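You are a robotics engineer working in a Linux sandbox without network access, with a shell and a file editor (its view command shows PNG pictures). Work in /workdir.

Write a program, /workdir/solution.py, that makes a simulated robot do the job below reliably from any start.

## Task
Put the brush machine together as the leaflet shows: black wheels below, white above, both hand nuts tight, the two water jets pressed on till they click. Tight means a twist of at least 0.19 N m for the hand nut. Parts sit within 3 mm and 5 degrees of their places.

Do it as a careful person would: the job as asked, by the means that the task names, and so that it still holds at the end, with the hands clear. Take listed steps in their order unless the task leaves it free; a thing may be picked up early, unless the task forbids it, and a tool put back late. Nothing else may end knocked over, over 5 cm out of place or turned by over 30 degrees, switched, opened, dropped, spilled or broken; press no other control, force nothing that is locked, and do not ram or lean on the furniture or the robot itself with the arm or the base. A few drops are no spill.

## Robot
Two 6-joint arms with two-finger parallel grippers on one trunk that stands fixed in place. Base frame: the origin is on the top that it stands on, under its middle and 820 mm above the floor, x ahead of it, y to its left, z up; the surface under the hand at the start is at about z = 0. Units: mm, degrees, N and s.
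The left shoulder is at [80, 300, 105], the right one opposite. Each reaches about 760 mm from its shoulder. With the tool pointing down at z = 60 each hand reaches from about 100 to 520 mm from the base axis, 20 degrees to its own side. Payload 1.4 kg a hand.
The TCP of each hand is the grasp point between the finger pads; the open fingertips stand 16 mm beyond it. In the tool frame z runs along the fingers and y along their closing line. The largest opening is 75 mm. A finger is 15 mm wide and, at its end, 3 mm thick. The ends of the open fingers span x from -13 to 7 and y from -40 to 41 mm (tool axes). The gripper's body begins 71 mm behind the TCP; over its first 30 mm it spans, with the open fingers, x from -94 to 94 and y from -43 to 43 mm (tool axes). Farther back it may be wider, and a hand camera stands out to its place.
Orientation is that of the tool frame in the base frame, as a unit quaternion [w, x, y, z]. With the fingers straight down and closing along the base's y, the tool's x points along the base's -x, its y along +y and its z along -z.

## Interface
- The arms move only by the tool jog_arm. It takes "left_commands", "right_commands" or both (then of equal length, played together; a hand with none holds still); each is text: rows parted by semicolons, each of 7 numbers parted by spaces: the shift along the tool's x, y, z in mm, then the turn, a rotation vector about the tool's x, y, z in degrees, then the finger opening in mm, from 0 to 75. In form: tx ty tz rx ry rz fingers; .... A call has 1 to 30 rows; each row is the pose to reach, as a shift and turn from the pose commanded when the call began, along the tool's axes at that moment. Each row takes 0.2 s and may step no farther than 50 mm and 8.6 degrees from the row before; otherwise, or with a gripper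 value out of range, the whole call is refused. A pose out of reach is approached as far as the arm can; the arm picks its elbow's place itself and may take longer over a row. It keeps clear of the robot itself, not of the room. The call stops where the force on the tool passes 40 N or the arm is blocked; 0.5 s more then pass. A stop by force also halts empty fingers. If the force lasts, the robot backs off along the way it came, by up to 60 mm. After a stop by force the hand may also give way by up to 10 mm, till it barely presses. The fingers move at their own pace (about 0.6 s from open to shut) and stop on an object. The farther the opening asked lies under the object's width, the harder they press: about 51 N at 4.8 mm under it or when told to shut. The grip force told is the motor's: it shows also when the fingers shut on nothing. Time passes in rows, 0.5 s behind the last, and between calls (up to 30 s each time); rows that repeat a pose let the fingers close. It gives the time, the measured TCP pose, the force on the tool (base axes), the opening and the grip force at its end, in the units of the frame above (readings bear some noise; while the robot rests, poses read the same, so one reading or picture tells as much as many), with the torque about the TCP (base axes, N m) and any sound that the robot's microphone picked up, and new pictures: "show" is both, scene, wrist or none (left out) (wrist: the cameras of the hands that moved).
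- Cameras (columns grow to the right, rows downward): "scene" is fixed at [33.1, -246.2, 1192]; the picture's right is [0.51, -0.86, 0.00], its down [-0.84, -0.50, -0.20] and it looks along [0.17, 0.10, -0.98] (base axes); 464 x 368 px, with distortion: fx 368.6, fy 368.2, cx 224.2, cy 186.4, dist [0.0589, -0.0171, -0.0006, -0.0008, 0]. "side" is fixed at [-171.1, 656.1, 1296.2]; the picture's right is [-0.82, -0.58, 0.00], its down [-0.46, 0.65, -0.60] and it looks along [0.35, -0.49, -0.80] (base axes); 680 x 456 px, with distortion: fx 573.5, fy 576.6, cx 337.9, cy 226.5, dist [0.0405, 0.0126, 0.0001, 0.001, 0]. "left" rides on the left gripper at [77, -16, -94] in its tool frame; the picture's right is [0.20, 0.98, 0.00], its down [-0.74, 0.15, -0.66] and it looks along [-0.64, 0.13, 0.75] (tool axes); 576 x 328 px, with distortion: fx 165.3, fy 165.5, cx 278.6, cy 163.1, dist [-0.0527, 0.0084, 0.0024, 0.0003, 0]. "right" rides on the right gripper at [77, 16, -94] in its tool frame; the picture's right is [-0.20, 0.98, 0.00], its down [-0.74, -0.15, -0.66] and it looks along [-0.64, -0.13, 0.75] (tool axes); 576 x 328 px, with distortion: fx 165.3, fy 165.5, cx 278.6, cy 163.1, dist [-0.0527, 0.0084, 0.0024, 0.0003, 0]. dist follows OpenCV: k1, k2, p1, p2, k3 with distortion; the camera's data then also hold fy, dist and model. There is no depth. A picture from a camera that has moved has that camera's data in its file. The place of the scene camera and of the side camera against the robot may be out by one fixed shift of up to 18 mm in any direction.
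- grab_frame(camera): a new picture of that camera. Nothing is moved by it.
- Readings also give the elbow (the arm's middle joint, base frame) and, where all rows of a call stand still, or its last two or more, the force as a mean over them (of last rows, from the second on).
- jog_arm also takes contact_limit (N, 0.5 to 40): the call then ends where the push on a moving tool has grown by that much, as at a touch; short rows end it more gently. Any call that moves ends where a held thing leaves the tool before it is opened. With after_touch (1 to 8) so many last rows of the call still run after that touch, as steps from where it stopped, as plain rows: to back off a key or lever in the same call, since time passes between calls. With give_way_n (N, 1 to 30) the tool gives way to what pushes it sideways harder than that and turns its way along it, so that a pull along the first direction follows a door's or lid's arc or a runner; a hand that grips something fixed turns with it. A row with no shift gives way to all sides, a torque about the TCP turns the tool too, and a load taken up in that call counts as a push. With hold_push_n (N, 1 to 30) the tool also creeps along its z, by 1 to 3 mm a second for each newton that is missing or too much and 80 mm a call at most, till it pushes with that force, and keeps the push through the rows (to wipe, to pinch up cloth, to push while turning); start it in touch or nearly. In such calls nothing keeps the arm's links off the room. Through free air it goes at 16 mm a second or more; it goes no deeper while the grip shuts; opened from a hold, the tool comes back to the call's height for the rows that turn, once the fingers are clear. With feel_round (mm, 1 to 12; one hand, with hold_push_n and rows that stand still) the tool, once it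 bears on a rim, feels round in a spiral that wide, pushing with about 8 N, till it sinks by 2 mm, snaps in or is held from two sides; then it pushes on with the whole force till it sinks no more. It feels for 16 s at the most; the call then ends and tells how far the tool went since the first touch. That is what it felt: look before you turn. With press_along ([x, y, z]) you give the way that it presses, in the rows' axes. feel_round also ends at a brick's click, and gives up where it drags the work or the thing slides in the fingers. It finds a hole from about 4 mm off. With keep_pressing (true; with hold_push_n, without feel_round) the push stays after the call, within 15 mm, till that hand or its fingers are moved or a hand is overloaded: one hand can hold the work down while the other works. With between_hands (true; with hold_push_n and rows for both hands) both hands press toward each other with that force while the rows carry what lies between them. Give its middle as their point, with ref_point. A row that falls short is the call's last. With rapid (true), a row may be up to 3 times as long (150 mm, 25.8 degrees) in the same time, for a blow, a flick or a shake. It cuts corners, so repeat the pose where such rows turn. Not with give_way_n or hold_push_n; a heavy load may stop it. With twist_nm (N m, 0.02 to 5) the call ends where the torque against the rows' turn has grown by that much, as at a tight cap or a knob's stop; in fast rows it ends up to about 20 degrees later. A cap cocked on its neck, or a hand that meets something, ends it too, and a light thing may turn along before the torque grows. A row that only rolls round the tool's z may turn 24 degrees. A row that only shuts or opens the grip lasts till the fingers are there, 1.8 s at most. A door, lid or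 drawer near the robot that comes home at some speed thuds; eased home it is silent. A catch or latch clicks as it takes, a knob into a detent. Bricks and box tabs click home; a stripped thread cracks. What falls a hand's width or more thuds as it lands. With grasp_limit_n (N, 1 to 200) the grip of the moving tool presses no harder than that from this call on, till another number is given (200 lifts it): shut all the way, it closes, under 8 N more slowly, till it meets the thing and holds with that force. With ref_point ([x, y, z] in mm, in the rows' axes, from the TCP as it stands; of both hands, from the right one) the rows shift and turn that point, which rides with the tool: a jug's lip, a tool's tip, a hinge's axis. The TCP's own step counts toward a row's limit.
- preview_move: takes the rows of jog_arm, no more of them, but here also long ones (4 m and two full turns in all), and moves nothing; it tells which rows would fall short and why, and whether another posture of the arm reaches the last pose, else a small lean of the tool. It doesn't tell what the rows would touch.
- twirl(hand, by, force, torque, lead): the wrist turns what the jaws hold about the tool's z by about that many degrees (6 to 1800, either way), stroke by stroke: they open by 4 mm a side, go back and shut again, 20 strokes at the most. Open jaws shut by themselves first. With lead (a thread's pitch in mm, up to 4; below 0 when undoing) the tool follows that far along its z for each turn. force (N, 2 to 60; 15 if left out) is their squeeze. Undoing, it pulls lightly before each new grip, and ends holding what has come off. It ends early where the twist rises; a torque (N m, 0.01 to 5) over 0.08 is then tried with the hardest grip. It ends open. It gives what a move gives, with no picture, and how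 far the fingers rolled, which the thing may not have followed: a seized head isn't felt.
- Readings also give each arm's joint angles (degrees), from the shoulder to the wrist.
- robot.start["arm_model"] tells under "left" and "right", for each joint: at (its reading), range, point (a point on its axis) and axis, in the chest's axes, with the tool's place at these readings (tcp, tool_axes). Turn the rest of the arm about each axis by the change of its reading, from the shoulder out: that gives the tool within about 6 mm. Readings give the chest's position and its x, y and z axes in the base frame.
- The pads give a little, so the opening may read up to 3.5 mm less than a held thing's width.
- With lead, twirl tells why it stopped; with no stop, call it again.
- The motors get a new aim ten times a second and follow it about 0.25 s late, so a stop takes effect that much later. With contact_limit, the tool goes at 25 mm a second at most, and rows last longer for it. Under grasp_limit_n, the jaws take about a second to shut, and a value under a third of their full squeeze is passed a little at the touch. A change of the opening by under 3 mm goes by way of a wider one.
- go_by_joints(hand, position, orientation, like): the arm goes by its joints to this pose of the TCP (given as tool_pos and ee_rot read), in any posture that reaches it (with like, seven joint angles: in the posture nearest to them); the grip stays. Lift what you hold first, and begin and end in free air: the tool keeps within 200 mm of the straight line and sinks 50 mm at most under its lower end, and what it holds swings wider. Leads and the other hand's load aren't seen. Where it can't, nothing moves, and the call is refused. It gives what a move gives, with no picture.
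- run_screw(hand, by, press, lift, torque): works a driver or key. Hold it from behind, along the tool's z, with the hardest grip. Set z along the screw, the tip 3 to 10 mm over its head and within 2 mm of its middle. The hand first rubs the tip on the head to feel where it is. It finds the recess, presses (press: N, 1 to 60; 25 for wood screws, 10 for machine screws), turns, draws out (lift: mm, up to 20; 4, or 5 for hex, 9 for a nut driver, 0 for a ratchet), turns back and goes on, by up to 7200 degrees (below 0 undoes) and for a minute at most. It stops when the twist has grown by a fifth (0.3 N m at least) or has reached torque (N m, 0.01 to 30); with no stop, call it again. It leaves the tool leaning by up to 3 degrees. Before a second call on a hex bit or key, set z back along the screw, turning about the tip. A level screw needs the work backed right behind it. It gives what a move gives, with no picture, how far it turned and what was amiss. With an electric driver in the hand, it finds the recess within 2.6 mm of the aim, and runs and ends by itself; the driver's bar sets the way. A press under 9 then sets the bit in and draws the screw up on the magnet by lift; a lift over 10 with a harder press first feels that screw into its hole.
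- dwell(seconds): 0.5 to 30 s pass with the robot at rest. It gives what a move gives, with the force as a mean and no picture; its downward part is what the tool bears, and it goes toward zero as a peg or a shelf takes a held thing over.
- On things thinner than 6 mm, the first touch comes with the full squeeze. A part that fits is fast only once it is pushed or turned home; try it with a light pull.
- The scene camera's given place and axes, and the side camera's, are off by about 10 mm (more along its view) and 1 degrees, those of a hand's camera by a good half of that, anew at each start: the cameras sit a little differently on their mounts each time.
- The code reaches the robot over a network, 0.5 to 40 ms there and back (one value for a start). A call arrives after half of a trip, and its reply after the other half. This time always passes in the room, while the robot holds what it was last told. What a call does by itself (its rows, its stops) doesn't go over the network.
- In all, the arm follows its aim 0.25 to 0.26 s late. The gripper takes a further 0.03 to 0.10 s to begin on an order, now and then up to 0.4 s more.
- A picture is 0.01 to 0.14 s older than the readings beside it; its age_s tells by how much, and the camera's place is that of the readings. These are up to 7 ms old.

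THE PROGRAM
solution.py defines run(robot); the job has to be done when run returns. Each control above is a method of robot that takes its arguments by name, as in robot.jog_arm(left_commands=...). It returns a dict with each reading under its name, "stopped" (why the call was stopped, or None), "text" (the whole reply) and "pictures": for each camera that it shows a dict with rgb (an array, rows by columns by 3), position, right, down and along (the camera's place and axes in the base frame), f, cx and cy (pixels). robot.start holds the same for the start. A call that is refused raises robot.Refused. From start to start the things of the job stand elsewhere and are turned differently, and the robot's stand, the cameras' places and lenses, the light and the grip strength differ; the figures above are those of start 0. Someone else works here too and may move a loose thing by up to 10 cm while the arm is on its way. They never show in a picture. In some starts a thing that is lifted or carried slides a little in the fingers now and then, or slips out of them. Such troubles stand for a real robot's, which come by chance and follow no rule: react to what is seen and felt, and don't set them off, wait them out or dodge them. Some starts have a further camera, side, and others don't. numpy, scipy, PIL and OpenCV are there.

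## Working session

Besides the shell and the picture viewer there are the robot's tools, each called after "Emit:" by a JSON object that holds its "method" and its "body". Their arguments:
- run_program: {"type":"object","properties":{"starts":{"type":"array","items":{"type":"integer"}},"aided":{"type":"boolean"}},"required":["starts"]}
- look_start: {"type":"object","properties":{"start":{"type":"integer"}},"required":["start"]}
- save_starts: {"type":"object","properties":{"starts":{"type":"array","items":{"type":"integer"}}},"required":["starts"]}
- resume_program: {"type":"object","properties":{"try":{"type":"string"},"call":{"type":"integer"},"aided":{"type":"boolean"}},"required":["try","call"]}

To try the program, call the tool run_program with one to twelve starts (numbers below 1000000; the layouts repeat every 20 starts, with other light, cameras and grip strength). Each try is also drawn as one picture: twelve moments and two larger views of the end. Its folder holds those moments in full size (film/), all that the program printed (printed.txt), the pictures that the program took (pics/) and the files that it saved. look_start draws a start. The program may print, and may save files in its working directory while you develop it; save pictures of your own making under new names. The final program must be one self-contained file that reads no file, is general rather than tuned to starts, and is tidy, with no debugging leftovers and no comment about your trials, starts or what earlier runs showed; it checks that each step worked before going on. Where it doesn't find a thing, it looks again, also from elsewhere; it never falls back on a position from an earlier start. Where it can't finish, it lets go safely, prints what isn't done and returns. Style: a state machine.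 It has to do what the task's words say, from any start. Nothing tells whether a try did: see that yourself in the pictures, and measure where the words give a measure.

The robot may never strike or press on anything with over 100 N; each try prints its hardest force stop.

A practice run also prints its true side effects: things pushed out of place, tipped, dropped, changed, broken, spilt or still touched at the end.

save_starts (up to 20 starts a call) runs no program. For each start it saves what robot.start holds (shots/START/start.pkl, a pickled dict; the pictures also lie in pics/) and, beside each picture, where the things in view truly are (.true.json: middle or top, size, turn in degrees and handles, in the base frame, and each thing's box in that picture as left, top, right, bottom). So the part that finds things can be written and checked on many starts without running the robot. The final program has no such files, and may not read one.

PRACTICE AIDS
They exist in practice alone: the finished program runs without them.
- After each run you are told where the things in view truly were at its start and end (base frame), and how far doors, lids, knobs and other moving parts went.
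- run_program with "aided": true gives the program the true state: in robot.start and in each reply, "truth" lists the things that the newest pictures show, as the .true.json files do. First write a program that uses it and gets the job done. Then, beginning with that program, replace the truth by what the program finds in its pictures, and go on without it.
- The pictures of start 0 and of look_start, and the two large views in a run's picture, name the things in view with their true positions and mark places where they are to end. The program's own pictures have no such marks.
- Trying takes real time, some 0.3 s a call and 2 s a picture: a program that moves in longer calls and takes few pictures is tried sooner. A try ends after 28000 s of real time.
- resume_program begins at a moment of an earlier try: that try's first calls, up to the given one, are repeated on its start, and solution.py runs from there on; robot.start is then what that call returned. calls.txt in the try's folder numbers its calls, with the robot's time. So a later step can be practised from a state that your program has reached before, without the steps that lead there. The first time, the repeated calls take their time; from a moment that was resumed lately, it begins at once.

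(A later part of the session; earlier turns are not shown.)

```bash
cd /workdir && ls && wc -l src/*.py && cat fake.py && cat devlayer.py && cat build.sh
```

```text
ae.py
armerr.py
armerr2.py
ba0.py
ba_dims.py
bin.py
build.sh
calls.py
colours.py
dev.py
devlayer.py
dim1.py
dim2.py
dim3.py
dump_looks.py
e5.py
e6.py
e7.py
e8.py
ed.py
exp1.py
exp2.py
exp3.py
exp4.py
fake.py
fit_fingers.py
fr1.py
fr2.py
fr3.py
fr4.py
fr5.py
fr6.py
full.py
g1.py
g2.py
g3.py
g4.py
held1.py
held2.py
held3.py
held_data.py
held_lib.py
init_cams.py
jr.py
kin.py
models.py
mt.py
off.py
offl.py
old
pics
reach.py
reach2.py
replay.py
runs
sc.py
shots
show_cams.py
slides.py
solution.py
sr.py
src
start0
stiff.py
sup.py
sup2.py
t.sh
t1.py
t_vis.py
tmp
tools.py
tr.sh
  117 src/a_head.py
  344 src/b_vision.py
  146 src/c_shapes.py
   86 src/d_belief.py
  284 src/e_arm.py
  281 src/f_world.py
  128 src/g_plan.py
  242 src/h_hand.py
  292 src/i_job.py
 1920 total
"""A crude stand-in for the robot: perfect joints, pictures from nowhere. Only for catching slips in the code."""
import sys, pickle, numpy as np
from tools import load, truth
src=open('/workdir/solution.py').read(); G={}; exec(compile(src,'/workdir/solution.py','exec'),G); globals().update(G)
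class Fake:
    class Refused(Exception): pass
    def __init__(s,n):
        s.start=load(n); s.last={k:v for k,v in s.start.items() if k not in('pictures','arm_model')}; s.ch={h:Chain(s.start,h) for h in('left','right')}
        s.q={h:s.ch[h].rest.copy() for h in s.ch}; s.cmd={h:s.ch[h].forward(s.q[h]) for h in s.ch}
        s.M={h:inverse(s.cmd[h])@View(s.start['pictures'][h]).stated for h in s.ch}; s.job=None
    def put(s,h,T):
        q=s.ch[h].solve(T,s.q[h]); assert q is not None
        if s.ch[h].leeway(q)<-1.5: print('LIMIT',q)
        a=getattr(JOB[0].bench,h) if JOB else None
        if a and a.held: q=q-np.degrees(s.ch[h].jacobian(q).T@np.array([0,0,a.held.kind.weight*np.degrees(.001),0,0,0])/STIFFNESS)
        q=np.clip(s.q[h],q-FRICTION*1.05,q+FRICTION*.95); T=s.ch[h].forward(q)
        s.q[h]=q; x,y,z,w=Rotation.from_matrix(T[:3,:3]).as_quat()
        s.last.update({h+'_tool_pos':T[:3,3].tolist(),h+'_ee_rot':[w,x,y,z],h+'_joint angles':np.insert(q,2,0).tolist()}); s.last['clock']+=.2
    def jog_arm(s,**k):
        for h in s.ch:
            if h+'_commands' in k:
                rows=np.array([r.split() for r in k[h+'_commands'].split(';')],float); assert len(rows)<=30
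                d=np.diff(np.vstack([np.zeros(7),rows]),axis=0); assert np.linalg.norm(d[:,:3],axis=1).max()<50 and np.linalg.norm(d[:,3:6],axis=1).max()<8.6,d
                hit='twist_nm' in k and JOB[0].plan.part.pose[2,3]<111.3
                if hit: rows=rows[:5]
                for r in rows: T=s.cmd[h]@pose(r[:3],r[3:6]); s.put(h,T)
                s.cmd[h]=T; s.last[h+'_grip_width']=max(r[6],s.width)
        s.last['clock']+=.5; s.last['heard']='snap' if JOB[0].to_do and JOB[0].step.kind is JET else ''; s.last['right_wrist_torque']=[0,0,2.5]; s.last['stopped']='torque' if hit else None; return dict(s.last)
    width=0
    def go_by_joints(s,hand,position,orientation,like):
        w,x,y,z=orientation; s.cmd[hand]=pose(position,Rotation.from_quat([x,y,z,w]).as_rotvec(degrees=True)); s.put(hand,s.cmd[hand]); return dict(s.last)
    def grab_frame(s,camera):
        p=dict(s.start['pictures'][camera])
        if camera in s.ch: T=s.ch[camera].forward(s.q[camera])@s.M[camera]; p.update(position=T[:3,3],right=T[:3,0],down=T[:3,1],along=T[:3,2])
        return dict(pictures={camera:p},stopped=None,text='')
n=int(sys.argv[1]); R=Fake(n); R.start['truth']=truth(n)
JOB=[]; ji=Job.__init__
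def ini(j,*a): ji(j,*a); JOB.append(j)
Job.__init__=ini
def look(b,arm,lead=None,view=None):
    if len(b.things)==1 and arm.side=='left': b.machine.pose=upright((354,-166,82))
    return view or b.picture(arm),{t:1 for t in b.things}
def find(b,arm,view,kind,*a,**k):
    T=[x for x in truth(n) if NAMES[x['name']] is kind]; i=len(b.of_kind(kind))
    if i<len(T): x=T[i]; return b.add(kind,upright((*x['centre'][:2],12),x['yaw']+(0 if kind is NUT else 90)),resting(kind,2))
Bench.look=look; Bench.find=find; Bench.calibrate_camera=lambda b,a:None
pk=Hand.grip
def pick(j,part,*a): R.width=part.kind.width-1; return pk(j,part,*a)
Hand.grip=pick
import os; os.chdir('/workdir/tmp'); run(R)
# ----- development layer -----
import pickle, time, traceback, functools, os
np.set_printoptions(precision=1, suppress=True, linewidth=200)
NAMES={'brush machine base':MACHINE,'splash pan':PAN,'sole brush':SOLE,'splash guard':GUARD,'black brush wheel':BLACK_WHEEL,'white brush wheel':WHITE_WHEEL,'spacer ring':SPACER,'clamp disc':DISC,'hand nut':NUT,'water jet':JET}
class Rec:
    def __init__(s,robot):
        s._r=robot; s.start=robot.start; s.Refused=robot.Refused; s.log=[]; s.clock=0; s.truth=robot.start.get('truth')
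    def __getattr__(s,name):
        def call(**kw):
            try: r=getattr(s._r,name)(**kw)
            except s.Refused as x: s.log.append((name,kw,{'refused':str(x)})); raise
            e=dict(r); e.pop('text',None)
            if r.get('pictures'): e['pictures']={c:{**p,'rgb':cv2.imencode('.png',np.asarray(p['rgb']))[1].tobytes()} for c,p in r['pictures'].items()}
            s.log.append((name,kw,e)); s.clock=r.get('clock',s.clock)
            if r.get('truth'): s.truth=r['truth']
            extra={k:v for k,v in r.items() if 'reach' in k or not k.startswith(('left','right','chest','stopped')) and k not in('clock','text','pictures','truth','stopped','taken')}
            if extra or r.get('stopped'): say('   !!',r.get('stopped'),extra)
            return r
        return call
    def dump(s): pickle.dump(dict(start=s.start,log=s.log),open('log.pkl','wb'))
REC=None
LINES=[]
def say(*a): LINES.append(' '.join(['%d %.0f'%(len(REC.log),REC.clock),*map(str,a)]))
def vs_truth(t):
    c=apply(t.place(),(0,0,30.5 if t.kind is MACHINE else {PAN:8.5,SOLE:18,NUT:11}.get(t.kind,t.kind.height/2)))
    T=[x for x in REC.truth or [] if NAMES.get(x['name']) is t.kind]
    if not T: return '-'
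    x=min(T,key=lambda x:norm(c-x['centre'])); d=c-x['centre']
    return '%s%s%s'%(d,' y%.1f'%wrap(yaw_of(t.place())-x['yaw']-(0 if t.kind is NUT else 90),t.kind.symmetry) if t.kind.symmetry else '',' t%.1f/%s'%(tilt_of(t.place()),x['tilt']) if x['tilt'] or tilt_of(t.place())>1 else '')
def trace(cls,name,fmt=None,before=False):
    f=getattr(cls,name)
    @functools.wraps(f)
    def g(s,*a,**k):
        if before: say('>',name,*[getattr(x,'side',None) or getattr(getattr(x,'kind',x),'name','') for x in a])
        r=f(s,*a,**k)
        t=fmt(s,r,*a,**k) if fmt else None
        if t is not None: say(' ',name,t)
        return r
    setattr(cls,name,g)
def short(t): return ''.join(w[:3] for w in t.kind.name.split())
def look_fmt(b,r,arm,lead=None,view=None):
    sup=r[1]; m=[t for t in (lead,arm.held,b.machine) if t in sup]
    return arm.side[0]+' '+' '.join('%s:%.2f'%(short(t),v) for t,v in sup.items())+' | '+' '.join(short(t)+vs_truth(t) for t in dict.fromkeys(m))
def force(arm): return 'F%s w%.1f'%(np.array(arm.reply[arm.side+'_ft_force']),arm.width)
def tr(name): return [(x['centre'],x['yaw'],x['tilt']) for x in REC.truth or [] if name in x['name']]
def near_truth(t):
    T=[x for x in REC.truth or [] if NAMES.get(x['name']) is t.kind]
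    if not T: return ''
    x=min(T,key=lambda x:norm(apply(t.place(),(0,0,t.kind.height/2))-x['centre'])); return 'T%s y%s t%s'%(np.array(x['centre']),x['yaw'],x['tilt'])
def install():
    global print
    trace(Bench,'look',look_fmt)
    trace(Bench,'find',lambda b,r,arm,view,kind,*a,**k:kind.name+(' %s %s'%(r.place()[:3,3],vs_truth(r)) if r else ' -'))
    trace(Bench,'calibrate_camera',lambda b,r,arm:gap(arm.camera.pose,arm.stated_mount))
    trace(Arm,'fingers',lambda a,r,o:'%s %s'%(o,force(a)))
    for n in ('lower','stir'): trace(Hand,n,lambda j,r,seat,h,*a,**k:'to %.1f %s h %.1f off %s %s %s'%(h,a or k or '',j.height(seat),gap(j.arm.held.place(),j.bench.machine.place()@seat),force(j.arm),near_truth(j.arm.held)))
    trace(Hand,'swing',lambda j,r,nut,grasp,a,b,*c,**k:'%.0f>%.0f at %.1f h %.1f tw %.2f %s %s'%(a,b,j.hand_yaw(grasp),nut.pose[2,3]-111,j.twist(),force(j.arm),near_truth(nut)) if k else None)
    trace(Bench,'retrace',lambda b,r,arm,v,t,*a:'MOVED '+short(t) if r else None)
    trace(Arm,'settle',lambda a,r,goal,**k:'%s droop %s'%(gap(a.place(),goal),a.droop*10))
    trace(Planner,'plan',lambda p,r,*a:'%s %s direct %s at %s head %.0f pitch %.0f q %s'%(short(r.part),r.arm.side,r.direct,r.part.place()[:3,3],heading(r.part.place()@r.grasp),180-tilt_of(r.grasp),r.arm.angles_for(r.part.place()@r.grasp).round()))
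    trace(Planner,'stroke_for',lambda p,r,*a:np.array(r))
    for st in State:
        if st is not State.DONE: trace(Job,st.name.lower(),None,True)
    real=print
    def both(*a,**k): k and real(*a,**k); say('TROUBLE',*a); real('%d %.0f'%(len(REC.log),REC.clock),*a)
    print=both
def run(robot):
    global REC
    REC=Rec(robot); install(); t=time.process_time()
    try: dev_run(REC)
    except Exception: print(traceback.format_exc()[-500:])
    finally:
        REC.dump(); say('cpu %.0f'%(time.process_time()-t)); open('trace.txt','w').write('\n'.join(LINES)+'\n')
def which(robot):
    p=[x for x in robot.start['truth'] if x['name']=='splash pan'][0]['centre']
    return min(PANS,key=lambda k:norm(np.array(PANS[k])-p[:2]))
PANS={0: [478.0, 343.0], 1: [470.0, 346.0], 2: [449.0, 336.0], 3: [430.0, 329.0], 4: [443.0, 335.0], 5: [463.0, 325.0], 7: [456.0, 341.0], 8: [480.0, 327.0], 9: [439.0, 337.0], 10: [473.0, 339.0], 11: [470.0, 325.0], 12: [442.0, 332.0], 13: [428.0, 326.0], 14: [440.0, 339.0], 15: [456.0, 330.0], 17: [459.0, 319.0], 18: [456.0, 333.0], 19: [464.0, 340.0]}
#!/bin/bash
cd /workdir
if [ -n "$1" ]; then cat src/*.py devlayer.py $1 > solution.py; else cat src/*.py > solution.py; fi
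python3 -c "import ast;ast.parse(open('/workdir/solution.py').read())"
```

```bash
cd /workdir && cat src/a_head.py src/b_vision.py src/c_shapes.py
```

```text
import contextlib
import itertools
from collections import namedtuple
from enum import Enum, auto
from functools import cached_property

import cv2
import numpy as np
from scipy.linalg import block_diag
from scipy.spatial import ConvexHull
from scipy.spatial.transform import Rotation

# ---------------------------------------------------------------------------
# Poses (4 x 4 matrices; mm and degrees)
# ---------------------------------------------------------------------------


def pose(shift=(0, 0, 0), turn=(0, 0, 0)):
    """The pose with this origin, turned by this rotation vector."""
    matrix = np.eye(4)
    matrix[:3, :3] = cv2.Rodrigues(np.radians(np.array(turn, float)))[0]
    matrix[:3, 3] = shift
    return matrix


def inverse(matrix):
    result = np.eye(4)
    result[:3, :3] = matrix[:3, :3].T
    result[:3, 3] = -matrix[:3, :3].T @ matrix[:3, 3]
    return result


def apply(matrix, points):
    return np.asarray(points, float) @ matrix[:3, :3].T + matrix[:3, 3]


def from_axes(origin, axes):
    matrix = pose(origin)
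    matrix[:3, :3] = Rotation.from_matrix(np.array(axes, float).T).as_matrix()
    return matrix


def turn_of(matrix):
    return np.degrees(cv2.Rodrigues(np.ascontiguousarray(matrix[:3, :3]))[0][:, 0])


def yaw_of(matrix):
    return np.degrees(np.arctan2(matrix[1, 0] - matrix[0, 1], matrix[0, 0] + matrix[1, 1]))


def tilt_of(matrix):
    return np.degrees(np.arccos(np.clip(matrix[2, 2], -1, 1)))


def upright(position=(0, 0, 0), yaw=0.0):
    return pose(position, (0, 0, yaw))


def leaning(position, yaw, pitch):
    """A tool pose that closes level, its fingers swung from straight down toward the yaw by the pitch."""
    return upright(position, yaw) @ pose(turn=(0, 180 - pitch, 0))


def heading(tool):
    """The yaw of a tool pose, as leaning counts it."""
    return yaw_of(tool @ pose(turn=(0, 180, 0)))


def nudged(matrix, step):
    """The pose shifted by step[:3] and turned about its origin by step[3:], in the outer axes."""
    result = pose(turn=step[3:6]) @ matrix
    result[:3, 3] = matrix[:3, 3] + step[:3]
    return result


def shifted(matrix, x=0.0, y=0.0, z=0.0):
    return pose((x, y, z)) @ matrix


def gap(target, source):
    """The step that nudges source onto target."""
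    return np.concatenate([target[:3, 3] - source[:3, 3], turn_of(target @ inverse(source))])


def lever(offset):
    """Turns a small step about one point into the same step about a point at this offset from it."""
    x, y, z = np.radians(offset)
    matrix = np.eye(6)
    matrix[:3, 3:] = ((0, z, -y), (-z, 0, x), (y, -x, 0))
    return matrix


def step_axes(matrix):
    """Turns a step given in the pose's own axes into the outer axes."""
    return np.kron(np.eye(2), matrix[:3, :3])


def norm(vector):
    return float(np.linalg.norm(vector))


def wrap(angle, period=360.0):
    return (angle + period / 2) % period - period / 2


def spread(*sigmas):
    return np.diag(np.square(np.array(sigmas, float)))


def grid(*axes):
    return np.stack(np.meshgrid(*axes, indexing="ij"), -1).reshape(-1, len(axes)).astype(float)


def span(half, step):
    return np.arange(-int(half / step), int(half / step) + 1) * float(step)


# ---------------------------------------------------------------------------
# Seeing: shapes made of convex bodies, fitted to the edges in a picture
# ---------------------------------------------------------------------------

# What falls off across a body's outline, as weights on red, green and blue.
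CONTRAST = {
    "teal": (-1.0, 0.5, 0.5),
    "red": (0.9, -0.9, 0.0),
    "yellow": (0.5, 0.3, -0.8),
    "orange": (0.5, -0.25, -0.75),
    "brass": (0.7, 0.0, -0.7),
    "blue": (-0.8, 0.0, 0.8),
    "dark": (-0.33, -0.34, -0.33),
    "light": (0.33, 0.34, 0.33),
    "any": (0.0, 0.0, 0.0),
}


class Body:
    """The hull of some points, grown by a rounding radius. With no contrast it shows no outline."""

    def __init__(self, points, contrast=None, weight=1.0, rounding=0.0, solid=True):
        self.points = np.array(points, float)
        self.contrast, self.weight, self.rounding, self.solid = contrast, weight, rounding, solid
        self.centre = self.points.mean(0)
        self.radius = np.linalg.norm(self.points - self.centre, axis=1).max() + rounding

    @cached_property
    def planes(self):
        return np.unique(ConvexHull(self.points).equations.round(5), axis=0)

    def distance(self, points):
        """How far each point lies outside the body, at the least."""
        return (points @ self.planes[:, :3].T + self.planes[:, 3]).max(1) - self.rounding

    def filling(self, spacing):
        """The body's corners and a lattice of points inside it."""
        bounds = zip(self.points.min(0) - self.rounding, self.points.max(0) + self.rounding)
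        lattice = grid(*(np.linspace(low, high, int((high - low) / spacing) + 2) for low, high in bounds))
        return np.vstack([self.points, lattice[self.distance(lattice) < 0.5]])

    def hides(self, eye, points, margin):
        """Which points lie behind the body, or within the margin of its shadow."""
        hidden = np.zeros(len(points), bool)
        if not self.solid:
            return hidden
        rays, offset = points - eye, self.centre - eye
        along = np.clip(rays @ offset / (rays ** 2).sum(1), 0, 1)
        near = np.linalg.norm(rays * along[:, None] - offset, axis=1) < self.radius + margin
        if not near.any():
            return hidden
        rate = rays[near] @ self.planes[:, :3].T + 1e-9
        depth = self.planes[:, :3] @ eye + self.planes[:, 3] - self.rounding
        for grow in (-0.4 - self.rounding / 2, margin):
            cross = (grow - depth) / rate
            enter = np.where(rate < 0, cross, 0).max(1)
            leave = np.where(rate > 0, cross, np.inf).min(1)
            hidden[near] |= (enter < leave) & ((enter if grow < 0 else leave) < 1)
        return hidden


class View:
    """A picture and its lens. Points are given in the camera's own axes."""

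    def __init__(self, picture):
        self.rgb = np.asarray(picture["rgb"], np.float32)
        self.size = np.array(self.rgb.shape[1::-1])
        self.focal = np.array([picture["f"], picture.get("fy", picture["f"])], float)
        self.centre = np.array([picture["cx"], picture["cy"]], float)
        self.dist = np.array(picture.get("dist", np.zeros(5)), float)
        self.widest = 2 * ((self.size / 2 / self.focal) ** 2).sum()
        self.stated = from_axes(picture["position"], [picture[axis] for axis in ("right", "down", "along")])
        self.slopes = {}

    def pixels(self, points):
        flat = np.clip(points[..., :2] / np.maximum(points[..., 2:], 1e-3), -4, 4)
        x, y = flat[..., 0], flat[..., 1]
        k1, k2, p1, p2, k3 = self.dist
        square = x * x + y * y
        capped = np.minimum(square, self.widest)
        scale = 1 + capped * (k1 + capped * (k2 + capped * k3))
        bent = np.stack([x * scale + 2 * p1 * x * y + p2 * (square + 2 * x * x),
                         y * scale + 2 * p2 * x * y + p1 * (square + 2 * y * y)], -1)
        return bent * self.focal + self.centre

    def holds(self, pixels, border=3):
        return ((pixels >= border) & (pixels <= self.size - 1 - border)).all(-1)

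    @staticmethod
    def read(image, pixels, how=cv2.INTER_LINEAR):
        where = pixels.astype(np.float32)
        return cv2.remap(image, where[..., 0], where[..., 1], how, borderMode=cv2.BORDER_REPLICATE)

    @cached_property
    def hues(self):
        """Each pixel's red over green, green over blue, and brightness, against the picture's white."""
        smooth = cv2.GaussianBlur(self.rgb, (0, 0), 1)
        grey = smooth.mean(2)
        colour = (smooth + 1) / smooth[grey >= np.percentile(grey, 88)].mean(0)
        return np.dstack([-np.diff(colour, axis=2) / colour.sum(2, keepdims=True), colour.mean(2)])

    def tint(self, colour):
        """How like the colour (its hues and their tolerances) each pixel is, from 0 to 1."""
        hues, tolerances = colour
        return np.exp(-0.5 * (((self.hues - hues) / tolerances) ** 4).sum(2)).astype(np.float32)

    def uncovered(self, scene):
        """A mask of the pixels that none of the scene's (shape, pose) pairs covers."""
        mask = np.ones(self.rgb.shape[:2], np.uint8)
        for shape, placed in scene:
            for body in shape:
                corners = self.pixels(apply(placed, body.points)).astype(np.int32)
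                cv2.fillConvexPoly(mask, cv2.convexHull(corners), 0)
        return cv2.erode(mask, np.ones((5, 5), np.uint8))

    def edge_strength(self, pixels, normals, contrast, blur):
        """How sharply the given contrast falls off along the normals, against the local brightness."""
        if blur not in self.slopes:
            smooth = cv2.GaussianBlur(self.rgb, (0, 0), blur)
            light = cv2.GaussianBlur(self.rgb.mean(2), (0, 0), 6)[..., None] + 50
            gain = np.float32(np.hypot(blur, 1.0) * 2.5 / 8) / light
            self.slopes[blur] = [cv2.Sobel(smooth, -1, *axis) * gain for axis in ((1, 0), (0, 1))]
        how = cv2.INTER_CUBIC if blur <= 1 else cv2.INTER_LINEAR
        right, down = (self.read(slope, pixels, how) for slope in self.slopes[blur])
        across = right * normals[..., :1] + down * normals[..., 1:]
        along = down * normals[..., :1] - right * normals[..., 1:]
        signed = -(across * contrast).sum(-1) - 0.5 * np.abs((along * contrast).sum(-1))
        unsigned = (np.linalg.norm(across, axis=-1) - 0.5 * np.linalg.norm(along, axis=-1)) / 2
        return np.maximum(np.where(contrast.any(-1), signed, unsigned), 0)


Outline = namedtuple("Outline", "points outward contrast weight body")


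def joined(outlines):
    return Outline(*(np.concatenate(column) for column in zip(*outlines)))


def body_outline(view, body, placed, spacing):
    """Evenly spaced points on the body's silhouette, and the way out from each, in its own axes."""
    seen = apply(placed, body.points)
    front = np.flatnonzero(seen[:, 2] > 15)
    if len(front) < 3:
        return np.zeros((0, 3)), np.zeros((0, 3))
    flat = seen[front, :2] / seen[front, 2:]
    rim = cv2.convexHull(flat.astype(np.float32), returnPoints=False)[:, 0]
    start, end = front[rim], front[np.roll(rim, -1)]
    lengths = np.linalg.norm(view.pixels(seen[end]) - view.pixels(seen[start]), axis=1) + 1e-6
    count = max(int(lengths.sum() / spacing), 10)
    place = np.interp((np.arange(count) + 0.5) * lengths.sum() / count,
                      np.r_[0, np.cumsum(lengths)], np.arange(len(rim) + 1))
    start, end, part = start[place.astype(int)], end[place.astype(int)], place % 1
    part = part * seen[start, 2] / (part * seen[start, 2] + (1 - part) * seen[end, 2])
    side = body.points[end] - body.points[start]
    points = body.points[start] + part[:, None] * side
    outward = np.cross(side, points - inverse(placed)[:3, 3])
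    outward /= np.linalg.norm(outward, axis=1, keepdims=True) + 1e-9
    outward *= np.sign(((points - body.centre) * outward).sum(1, keepdims=True))
    return points + body.rounding * outward, outward


def hidden_by(scene, points, margin=1.5):
    """Which points (camera axes) are hidden by any of the scene's (shape, pose) pairs."""
    hidden = np.zeros(len(points), bool)
    for shape, placed in scene:
        back = inverse(placed)
        local = apply(back, points)
        for body in shape:
            hidden |= body.hides(back[:3, 3], local, margin)
    return hidden


def outline(view, shape, placed, scene=(), spacing=3.0, whole=False):
    """The visible edges of a shape; with whole, also those that fall outside the picture."""
    eye, found = inverse(placed)[:3, 3], []
    for number, body in enumerate(shape):
        if body.contrast:
            points, outward = body_outline(view, body, placed, spacing)
            free = np.ones(len(points), bool)
            for other in shape:
                if other is not body and other.contrast == body.contrast != "any" and body.solid:
                    free &= ~other.hides(eye, eye + 3 * (points + outward - eye), 0)
            ones = np.ones(free.sum())
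            found.append((points[free], outward[free], np.outer(ones, CONTRAST[body.contrast]),
                          ones * body.weight, np.full(len(ones), number)))
    edges = joined(found)
    seen = apply(placed, edges.points)
    keep = (seen[:, 2] > 15) & (whole | view.holds(view.pixels(seen)))
    if keep.any():
        keep[keep] = ~hidden_by([(shape, placed), *scene], seen[keep])
    return Outline(*(column[keep] for column in edges))


def outlines(view, pairs, scene, spacing=3.0):
    """The outline of each (shape, pose) pair, as far as the others and the scene leave it in sight."""
    return [outline(view, *pair, [*pairs[:n], *pairs[n + 1:], *scene], spacing) for n, pair in enumerate(pairs)]


def edge_pixels(view, edges, placed):
    """Pixels and outward normals of the edges, for one pose or a stack of poses."""
    axes, origin = np.swapaxes(placed[..., :3, :3], -1, -2), placed[..., None, :3, 3]
    seen = edges.points @ axes + origin
    pixels = view.pixels(seen)
    along = view.pixels(seen + 0.1 * np.cross(edges.outward @ axes, seen / np.maximum(seen[..., 2:], 1))) - pixels
    normals = np.stack([-along[..., 1], along[..., 0]], -1)
    return pixels, normals / (np.linalg.norm(normals, axis=-1, keepdims=True) + 1e-9)


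def edge_slopes(view, edges, placed, normals):
    """How many pixels each edge point moves along its normal for a small step of its shape."""
    seen = apply(placed, edges.points)
    moved = view.pixels(seen + 0.01 * np.eye(3)[:, None]) - view.pixels(seen)
    slope = (moved * normals).sum(-1).T / 0.01
    return np.hstack([slope, np.radians(np.cross(seen - placed[:3, 3], slope))])


def likeness(strength):
    return strength / (strength + 0.08)


def agreement(edges, weight, hits):
    """The share of hits among the edges that fix the shape along its x, or along its y, whichever is less."""
    overall = ((hits * weight).sum(-1) / (weight.sum(-1) + 1e-9))[..., None]
    facing = edges.outward[:, :2] ** 2
    return (((hits * weight) @ facing + 2 * overall) / (weight @ facing + 2)).min(-1)


def score_poses(view, edges, poses, blur, mask=None):
    """For each pose, how well the edges lie on the picture's own, from 0 to 1."""
    scores = []
    for chunk in np.array_split(poses, 1 + len(poses) // 200):
        pixels, normals = edge_pixels(view, edges, chunk)
        weight = edges.weight * view.holds(pixels)
        if mask is not None:
            weight = weight * view.read(mask, pixels, cv2.INTER_NEAREST)
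        match = likeness(view.edge_strength(pixels, normals, edges.contrast, blur))
        total = agreement(edges, weight, match) * weight.sum(1) + (match * weight).sum(1)
        scores.append(total / (2 * weight.sum(1) + 0.3 * edges.weight.sum()))
    return np.concatenate(scores)


def best_step(view, edges, placed, covariance):
    """The step within the covariance that lays the edges best, searched along the ways that show most."""
    slopes = edge_slopes(view, edges, placed, edge_pixels(view, edges, placed)[1])
    root = np.linalg.cholesky(covariance)
    _, shows, ways = np.linalg.svd(slopes @ root / np.sqrt(len(slopes)), full_matrices=False)
    pitch = max(1.5, np.prod(np.maximum(6 * shows[:3], 1.5)) ** (1 / 3) / 17)
    amounts = grid(*(span(3 * pixels, pitch) / pixels for pixels in shows[:3]))
    steps = amounts @ ways[:3] @ root.T
    scores = score_poses(view, edges, np.array([nudged(placed, step) for step in steps]), 2.5 if pitch > 2 else 1.5)
    return steps[(scores * (1 - 0.02 * (amounts ** 2).sum(1))).argmax()]


def match_edges(view, edges, placed, reach):
    """For each edge point: its normal, the way to the best edge near it, and that edge's likeness."""
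    pixels, normals = edge_pixels(view, edges, placed)
    steps = np.arange(-np.ceil(4 * reach) - 2, np.ceil(4 * reach) + 3) / 2
    strength = view.edge_strength(pixels[:, None] + steps[:, None] * normals[:, None], normals[:, None],
                                  edges.contrast[:, None], 0.6 if reach < 2.5 else 1.0)
    before, middle, after = strength[:, :-2], strength[:, 1:-1], strength[:, 2:]
    peaks = likeness(middle) * ((middle >= before) & (middle > after))
    best = np.arange(len(pixels)), (peaks * np.exp(-0.5 * (steps[1:-1] / reach) ** 2)).argmax(1)
    bend = np.minimum(before[best] - 2 * middle[best] + after[best], -1e-9)
    way = steps[1:-1][best[1]] + 0.25 * np.clip((before[best] - after[best]) / bend, -1, 1)
    return normals, way, peaks[best]


Fit = namedtuple("Fit", "steps covariance support counts")


def fit(view, pairs, covariance, scene=(), reaches=(4, 3, 2, 1.5, 1, 1)):
    """Find a step for each (shape, pose) pair, within their joint covariance, that suits the picture.

    Each outline may also seem a fraction of a pixel too fat or thin. Its support tells which share
    of it has an edge under it in the end, its count how much of it is in sight.
    """
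    number, size = len(pairs), len(covariance)
    prior = block_diag(np.linalg.inv(covariance), np.eye(number) / 0.3 ** 2)
    values, information = np.zeros(size + number), prior
    support, counts = np.zeros(number), np.zeros(number)
    for turn, reach in enumerate(reaches):
        moved = [(shape, nudged(placed, values[6 * n:6 * n + 6])) for n, (shape, placed) in enumerate(pairs)]
        if turn % 2 == 0:
            in_sight = outlines(view, moved, scene)
        rows = []
        for n, edges in enumerate(in_sight):
            counts[n] = edges.weight.sum()
            if counts[n]:
                normals, way, match = match_edges(view, edges, moved[n][1], reach)
                slope = np.zeros((len(way), len(values)))
                slope[:, 6 * n:6 * n + 6] = edge_slopes(view, edges, moved[n][1], normals)
                slope[:, size + n] = 1
                miss = way - values[size + n]
                support[n] = agreement(edges, edges.weight, np.minimum(match / 0.4, 1) * (np.abs(miss) < 1.2))
                rows.append((slope, miss, edges.weight * match))
        if not rows:
            break
        slope, miss, weight = (np.concatenate(column) for column in zip(*rows))
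        step = np.zeros(len(values))
        for _ in range(5):
            trust = weight / (1 + ((miss - slope @ step) / (0.7 * reach)) ** 2) ** 2 / (1.5 * reach)
            information = prior + slope.T @ (slope * trust[:, None])
            step = np.linalg.solve(information, slope.T @ (trust * miss) - prior @ values)
        values = values + step
    return Fit(values[:size], np.linalg.inv(information)[:size, :size], support, counts)


def refit(view, shape, placed, covariance, scene):
    """Search for one shape within the whole covariance, then fit it. Gives the sum of both steps, and the fit."""
    edges = outline(view, shape, placed, scene, 4)
    step = best_step(view, edges, placed, covariance) if len(edges.points) >= 10 else np.zeros(6)
    result = fit(view, [(shape, nudged(placed, step))], covariance, scene)
    return step + result.steps, result


def candidates(view, camera, kind, spots, mask):
    """Upright poses on the given spots at which the picture shows the kind's colour and outline, best first."""
    back, tint = inverse(camera), view.tint(kind.colour)
    yaw_step = np.clip(600 / kind.reach, 4, 20)
    yaws = span(kind.symmetry / 2, yaw_step) if kind.symmetry else [0]
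    tinted = []
    for yaw in yaws:
        probes = apply(upright(yaw=yaw), np.vstack([kind.probes, kind.surroundings]))
        pixels = view.pixels(apply(back, spots[:, None] + probes))
        shown = view.holds(pixels) * view.read(mask, pixels, cv2.INTER_NEAREST)
        inside, outside = np.split(view.read(tint, pixels) * shown, [len(kind.probes)], 1)
        inside = inside.sum(1) / np.maximum(shown[:, :len(kind.probes)].sum(1), 0.7 * len(kind.probes))
        tinted.append(np.c_[spots, np.full(len(spots), yaw), inside, inside - 0.5 * outside.mean(1)][inside > 0.4])
    tinted = np.vstack(tinted)
    tinted = tinted[np.argsort(-tinted[:, 5])[:3000]]
    tiles, tile_of = np.unique(np.c_[tinted[:, :2] // 70, tinted[:, 3] // 25], axis=0, return_inverse=True)
    scores = np.zeros(len(tinted))
    for tile in range(len(tiles)):
        members = np.flatnonzero(tile_of.ravel() == tile)
        poses = np.array([back @ upright(row[:3], row[3]) for row in tinted[members]])
        edges = outline(view, kind.shape, poses[0], spacing=2 + kind.reach / 25, whole=True)
        if len(edges.points):
            scores[members] = score_poses(view, edges, poses, 1.5, mask) * np.sqrt(tinted[members, 4])
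    while len(scores) and scores.max() > 0.12:
        best = tinted[scores.argmax()]
        yield upright(best[:3], best[3])
        scores[np.linalg.norm(tinted[:, :2] - best[:2], axis=1) < 15] = 0


# ---------------------------------------------------------------------------
# The machine, its parts and the hand. A part's origin is the middle of its underside, the
# machine's the middle of its deck; the machine's x points from its front to its back.
# ---------------------------------------------------------------------------

TABLE, BOARD = 0.0, 12.0
DECK_HEIGHT = 70.0
SHAFT_Y, COLLAR_TOP, THREAD_FOOT, SHAFT_TOP = 75.0, 20.0, 106.0, 131.0
THREAD_PITCH = 1.5
NIPPLE_X, NIPPLE_Y, NIPPLE_FOOT, NIPPLE_TOP = -76.0, 32.0, 8.0, 20.5
POST_X, POST_TOP = 74.0, 50.0
PAN_FLOOR, FENCE_TOP = 2.5, 12.5


def ring(radius, z, x=0.0, y=0.0, sides=32):
    angles = np.arange(sides) * 2 * np.pi / sides
    return np.c_[x + radius * np.cos(angles), y + radius * np.sin(angles), np.full(sides, float(z))]


def lathe(*profile, **where):
    """Points of a body of revolution through the (radius, z) pairs."""
    return np.vstack([ring(radius, z, **where) for radius, z in profile])


def both(size, points=2):
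    return np.linspace(-size, size, points)


def line(points, contrast, weight=1.0):
    """An outline that hides nothing."""
    return Body(points, contrast, weight, solid=False)


def machine_shape():
    bodies = [Body(grid(both(79.8, 8), both(132.7, 12), (-60.2, -7)), "teal", rounding=7)]
    for side in (1, -1):
        shaft, nipple = {"y": side * SHAFT_Y}, {"x": NIPPLE_X, "y": side * NIPPLE_Y}
        bodies += [
            Body(lathe((11.9, 0), (11.9, COLLAR_TOP - 1), (10.9, COLLAR_TOP), **shaft), "any", 0.5),
            Body(lathe((5.8, COLLAR_TOP), (5.8, THREAD_FOOT), **shaft), "any", 0.5),
            Body(lathe((4.4, THREAD_FOOT), (4.4, SHAFT_TOP - 1), (3.4, SHAFT_TOP), **shaft), "any"),
            Body(lathe((8.5, 0), (8.5, NIPPLE_FOOT), sides=6, **nipple), "brass", 1.5),
            Body(lathe((3.6, NIPPLE_FOOT), (3.6, NIPPLE_TOP - 0.8), (2.8, NIPPLE_TOP), **nipple), "brass", 1.5),
            Body(grid(POST_X + both(7.7), (side * 107.3, side * 124.5), (0, POST_TOP)), "any"),
        ]
    return bodies


def pan_shape():
    bodies = [line(grid(both(54.7), both(121.4, 13), (0, 17)), "any"),
              line(grid(both(52.3), both(119, 13), (17,)), "dark", 0.7),
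              line(grid(both(43.3), both(25), (FENCE_TOP,)), "light", 0.7),
              Body(grid(both(54), both(121), (0, PAN_FLOOR - 0.5)))]
    for side in (1, -1):
        bodies += [line(ring(11.5, PAN_FLOOR, y=side * SHAFT_Y), "any", 1.5),
                   Body(grid((side * 41, side * 42.8), both(24.5), (0, FENCE_TOP - 0.5))),
                   Body(grid(both(42.8), (side * 23, side * 24.5), (0, FENCE_TOP - 0.5))),
                   Body(grid((side * 52.7, side * 54.7), both(121.4), (0, 17))),
                   Body(grid(both(54.7), (side * 119.4, side * 121.4), (0, 17)))]
    return bodies


def wheel_shape(brush, hub):
    return [Body(lathe((37.9, 1.7), (37.9, 22.8)), brush, 0.7), Body(lathe((18, 22.8), (18, 33.9))),
            line(ring(18, 34), hub), line(ring(6.3, 34), "dark", 2)]


def nut_shape():
    bodies = [Body(lathe((17, 8.6), (17, 22.4), sides=12), "blue", 1.5)]
    for x, y, _ in ring(1, 0, sides=6):
        lobe = lathe((6.5, 8.6), (6.5, 22.4), x=13 * x, y=13 * y, sides=16)
        root = lathe((10, 8.6), (10, 22.4), x=4 * x, y=4 * y, sides=16)
        bodies.append(Body(np.vstack([lobe, root]), "blue", 1.5))
    return bodies + [Body(lathe((9, 0), (9, 8.6), sides=12))]


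def finger_shape(side):
    """A finger in tool axes, with its pad in the plane y = 0."""
    tip = [(3.6, 0, 15.2), (3.6, 2.3, 15.2), (1.1, 0, 16), (1.1, 1.8, 16), (-8.6, 0, 15.8), (-8.6, 1.8, 15.8)]
    kink = [(3.6, 0.9, -10.4), (3.6, 6.6, -10.4), (-29.3, 0, -10.4), (-19.6, 4, -10.4)]
    root = [(3.6, 4.5, -50), (3.6, 23.1, -50), (-60, 0, -49.2), (-60, 8, -49.2)]
    carriage = [(4, 4, -72), (4, 24, -72), (-80, 0, -72), (-80, 24, -72)]
    return [Body(np.multiply(points, (1, side, 1)), contrast, weight)
            for points, contrast, weight in ((tip + kink, "dark", 2), (kink + root, "dark", 1), (root + carriage, None, 1))]


FINGERS = {side: finger_shape(side) for side in (1, -1)}
FULL_OPENING = 75.0
PALM = [Body(grid((-90, 5), both(45), (-100, -65))), Body(lathe((35, -100), (35, -200), x=-44, sides=12))]
HEEL, TOE = np.array([6.0, 0, 16]), np.array([-11.0, 0, 16])     # the fingertip's corners; the heel is on the camera's side


class Kind:
    """What a sort of thing looks like, and how it is held.

    colour: hues and tolerances as in View.tint, to be found at the probes.
    symmetry: the turn after which it looks the same, 0 if it is round.
    width, grip_level, pitches: the fingers close across its y, their tips this far above its underside.
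    """

    def __init__(self, name, shape, colour, probes, symmetry=0, count=2, width=0, grip_level=0,
                 pitches=(32, 38, 44), weight=0.4):
        self.name, self.shape, self.colour, self.probes = name, shape, colour, probes
        self.symmetry, self.count = symmetry, count
        self.width, self.grip_level, self.pitches, self.weight = width, grip_level, pitches, weight
        self.opening = np.clip(width + 16, 34, FULL_OPENING)
        self.solids = [body for body in shape if body.solid]
        self.points = np.vstack([body.filling(14) for body in self.solids])
        self.height = self.points[:, 2].max()
        self.reach = np.linalg.norm(self.points[:, :2], axis=1).max()
        self.surroundings = ring(1, self.points[:, 2].min(), sides=8) * np.r_[1.5 * self.points[:, :2].max(0) + 10, 1]

    def aside(self, step):
        """How far sideways a small step takes it, at its ends if it is oblong."""
        return norm(step[:2]) + (self.symmetry == 180) * self.reach * np.radians(abs(wrap(step[5], 180)))


WHEEL_PROBES = np.vstack([ring(13, 34, sides=5), ring(29, 23, sides=8)])
MACHINE = Kind("machine base", machine_shape(), ((-0.17, 0.01, 0.45), (0.1, 0.07, 0.3)),
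               grid(both(65, 3), both(120, 4), (0,)), symmetry=180, count=1)
PAN = Kind("splash pan", pan_shape(), ((0.01, 0.03, 0.45), (0.04, 0.04, 0.2)),
           grid(both(38, 3), (-105, -45, 45, 105), (2,)), symmetry=180, count=1, width=51, grip_level=3, weight=3)
SOLE = Kind("sole brush", [Body(grid(both(37.5), both(20.3), (1.5, 18.5)), "yellow", rounding=1.5),
                           Body(grid(both(36.7), both(18.7), (10, 36)), "red", 0.5)],
            ((0.37, 0.05, 0.36), (0.16, 0.07, 0.22)), grid(both(28, 4), both(11), (36,)),
            symmetry=180, count=1, width=44, grip_level=9, pitches=(25, 32, 38))
JET = Kind("water jet", [Body(lathe((8.3, 0), (8.7, 18.7)), "orange", 1.5), Body(lathe((8.7, 18.7), (3.9, 30)), "orange")],
           ((0.28, 0.22, 0.52), (0.12, 0.1, 0.28)), grid((0,), (0,), (6, 11, 16, 21)),
           width=18, grip_level=3, pitches=(22, 28, 34))
BLACK_WHEEL = Kind("black wheel", wheel_shape("dark", "any"), ((0, 0.01, 0.22), (0.06, 0.06, 0.12)), WHEEL_PROBES,
                   width=36, grip_level=24, weight=0.6)
WHITE_WHEEL = Kind("white wheel", wheel_shape("any", "light"), ((0.01, 0.015, 0.85), (0.035, 0.035, 0.25)), WHEEL_PROBES,
                   width=36, grip_level=24, weight=0.6)
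SPACER = Kind("spacer ring", [Body(lathe((12.9, 0.7), (12.9, 13.3)), "red", 1.5, 0.7), line(ring(7.8, 14), "dark", 0.5)],
              ((0.39, 0.06, 0.52), (0.17, 0.07, 0.28)), ring(11, 14, sides=8), width=28, grip_level=2)
DISC = Kind("clamp disc", [Body(lathe((23, 0), (23, 9))), line(ring(23, 9), "any"), line(ring(7.4, 9), "any", 0.5)],
            ((0.005, 0.01, 0.68), (0.025, 0.025, 0.28)), ring(15, 9, sides=8), width=46, grip_level=1)
NUT = Kind("hand nut", nut_shape(), ((-0.15, -0.21, 0.53), (0.09, 0.1, 0.28)), ring(11, 22, sides=8),
           symmetry=60, width=35, grip_level=4, pitches=(40, 36, 44))
GUARD = Kind("splash guard", [Body(grid(both(1.5), both(120, 13), (103.4, 115)), "dark"),
                              Body(grid(both(1.5), both(120, 13), (0, 103.4)), "any")],
             ((-0.08, -0.03, 0.58), (0.055, 0.05, 0.25)), grid((0,), both(100, 6), (45, 85)),
             symmetry=180, count=1, width=6, grip_level=105, pitches=(-37, -40), weight=1)
PARTS = (PAN, SOLE, JET, BLACK_WHEEL, SPACER, WHITE_WHEEL, DISC, NUT, GUARD)
```

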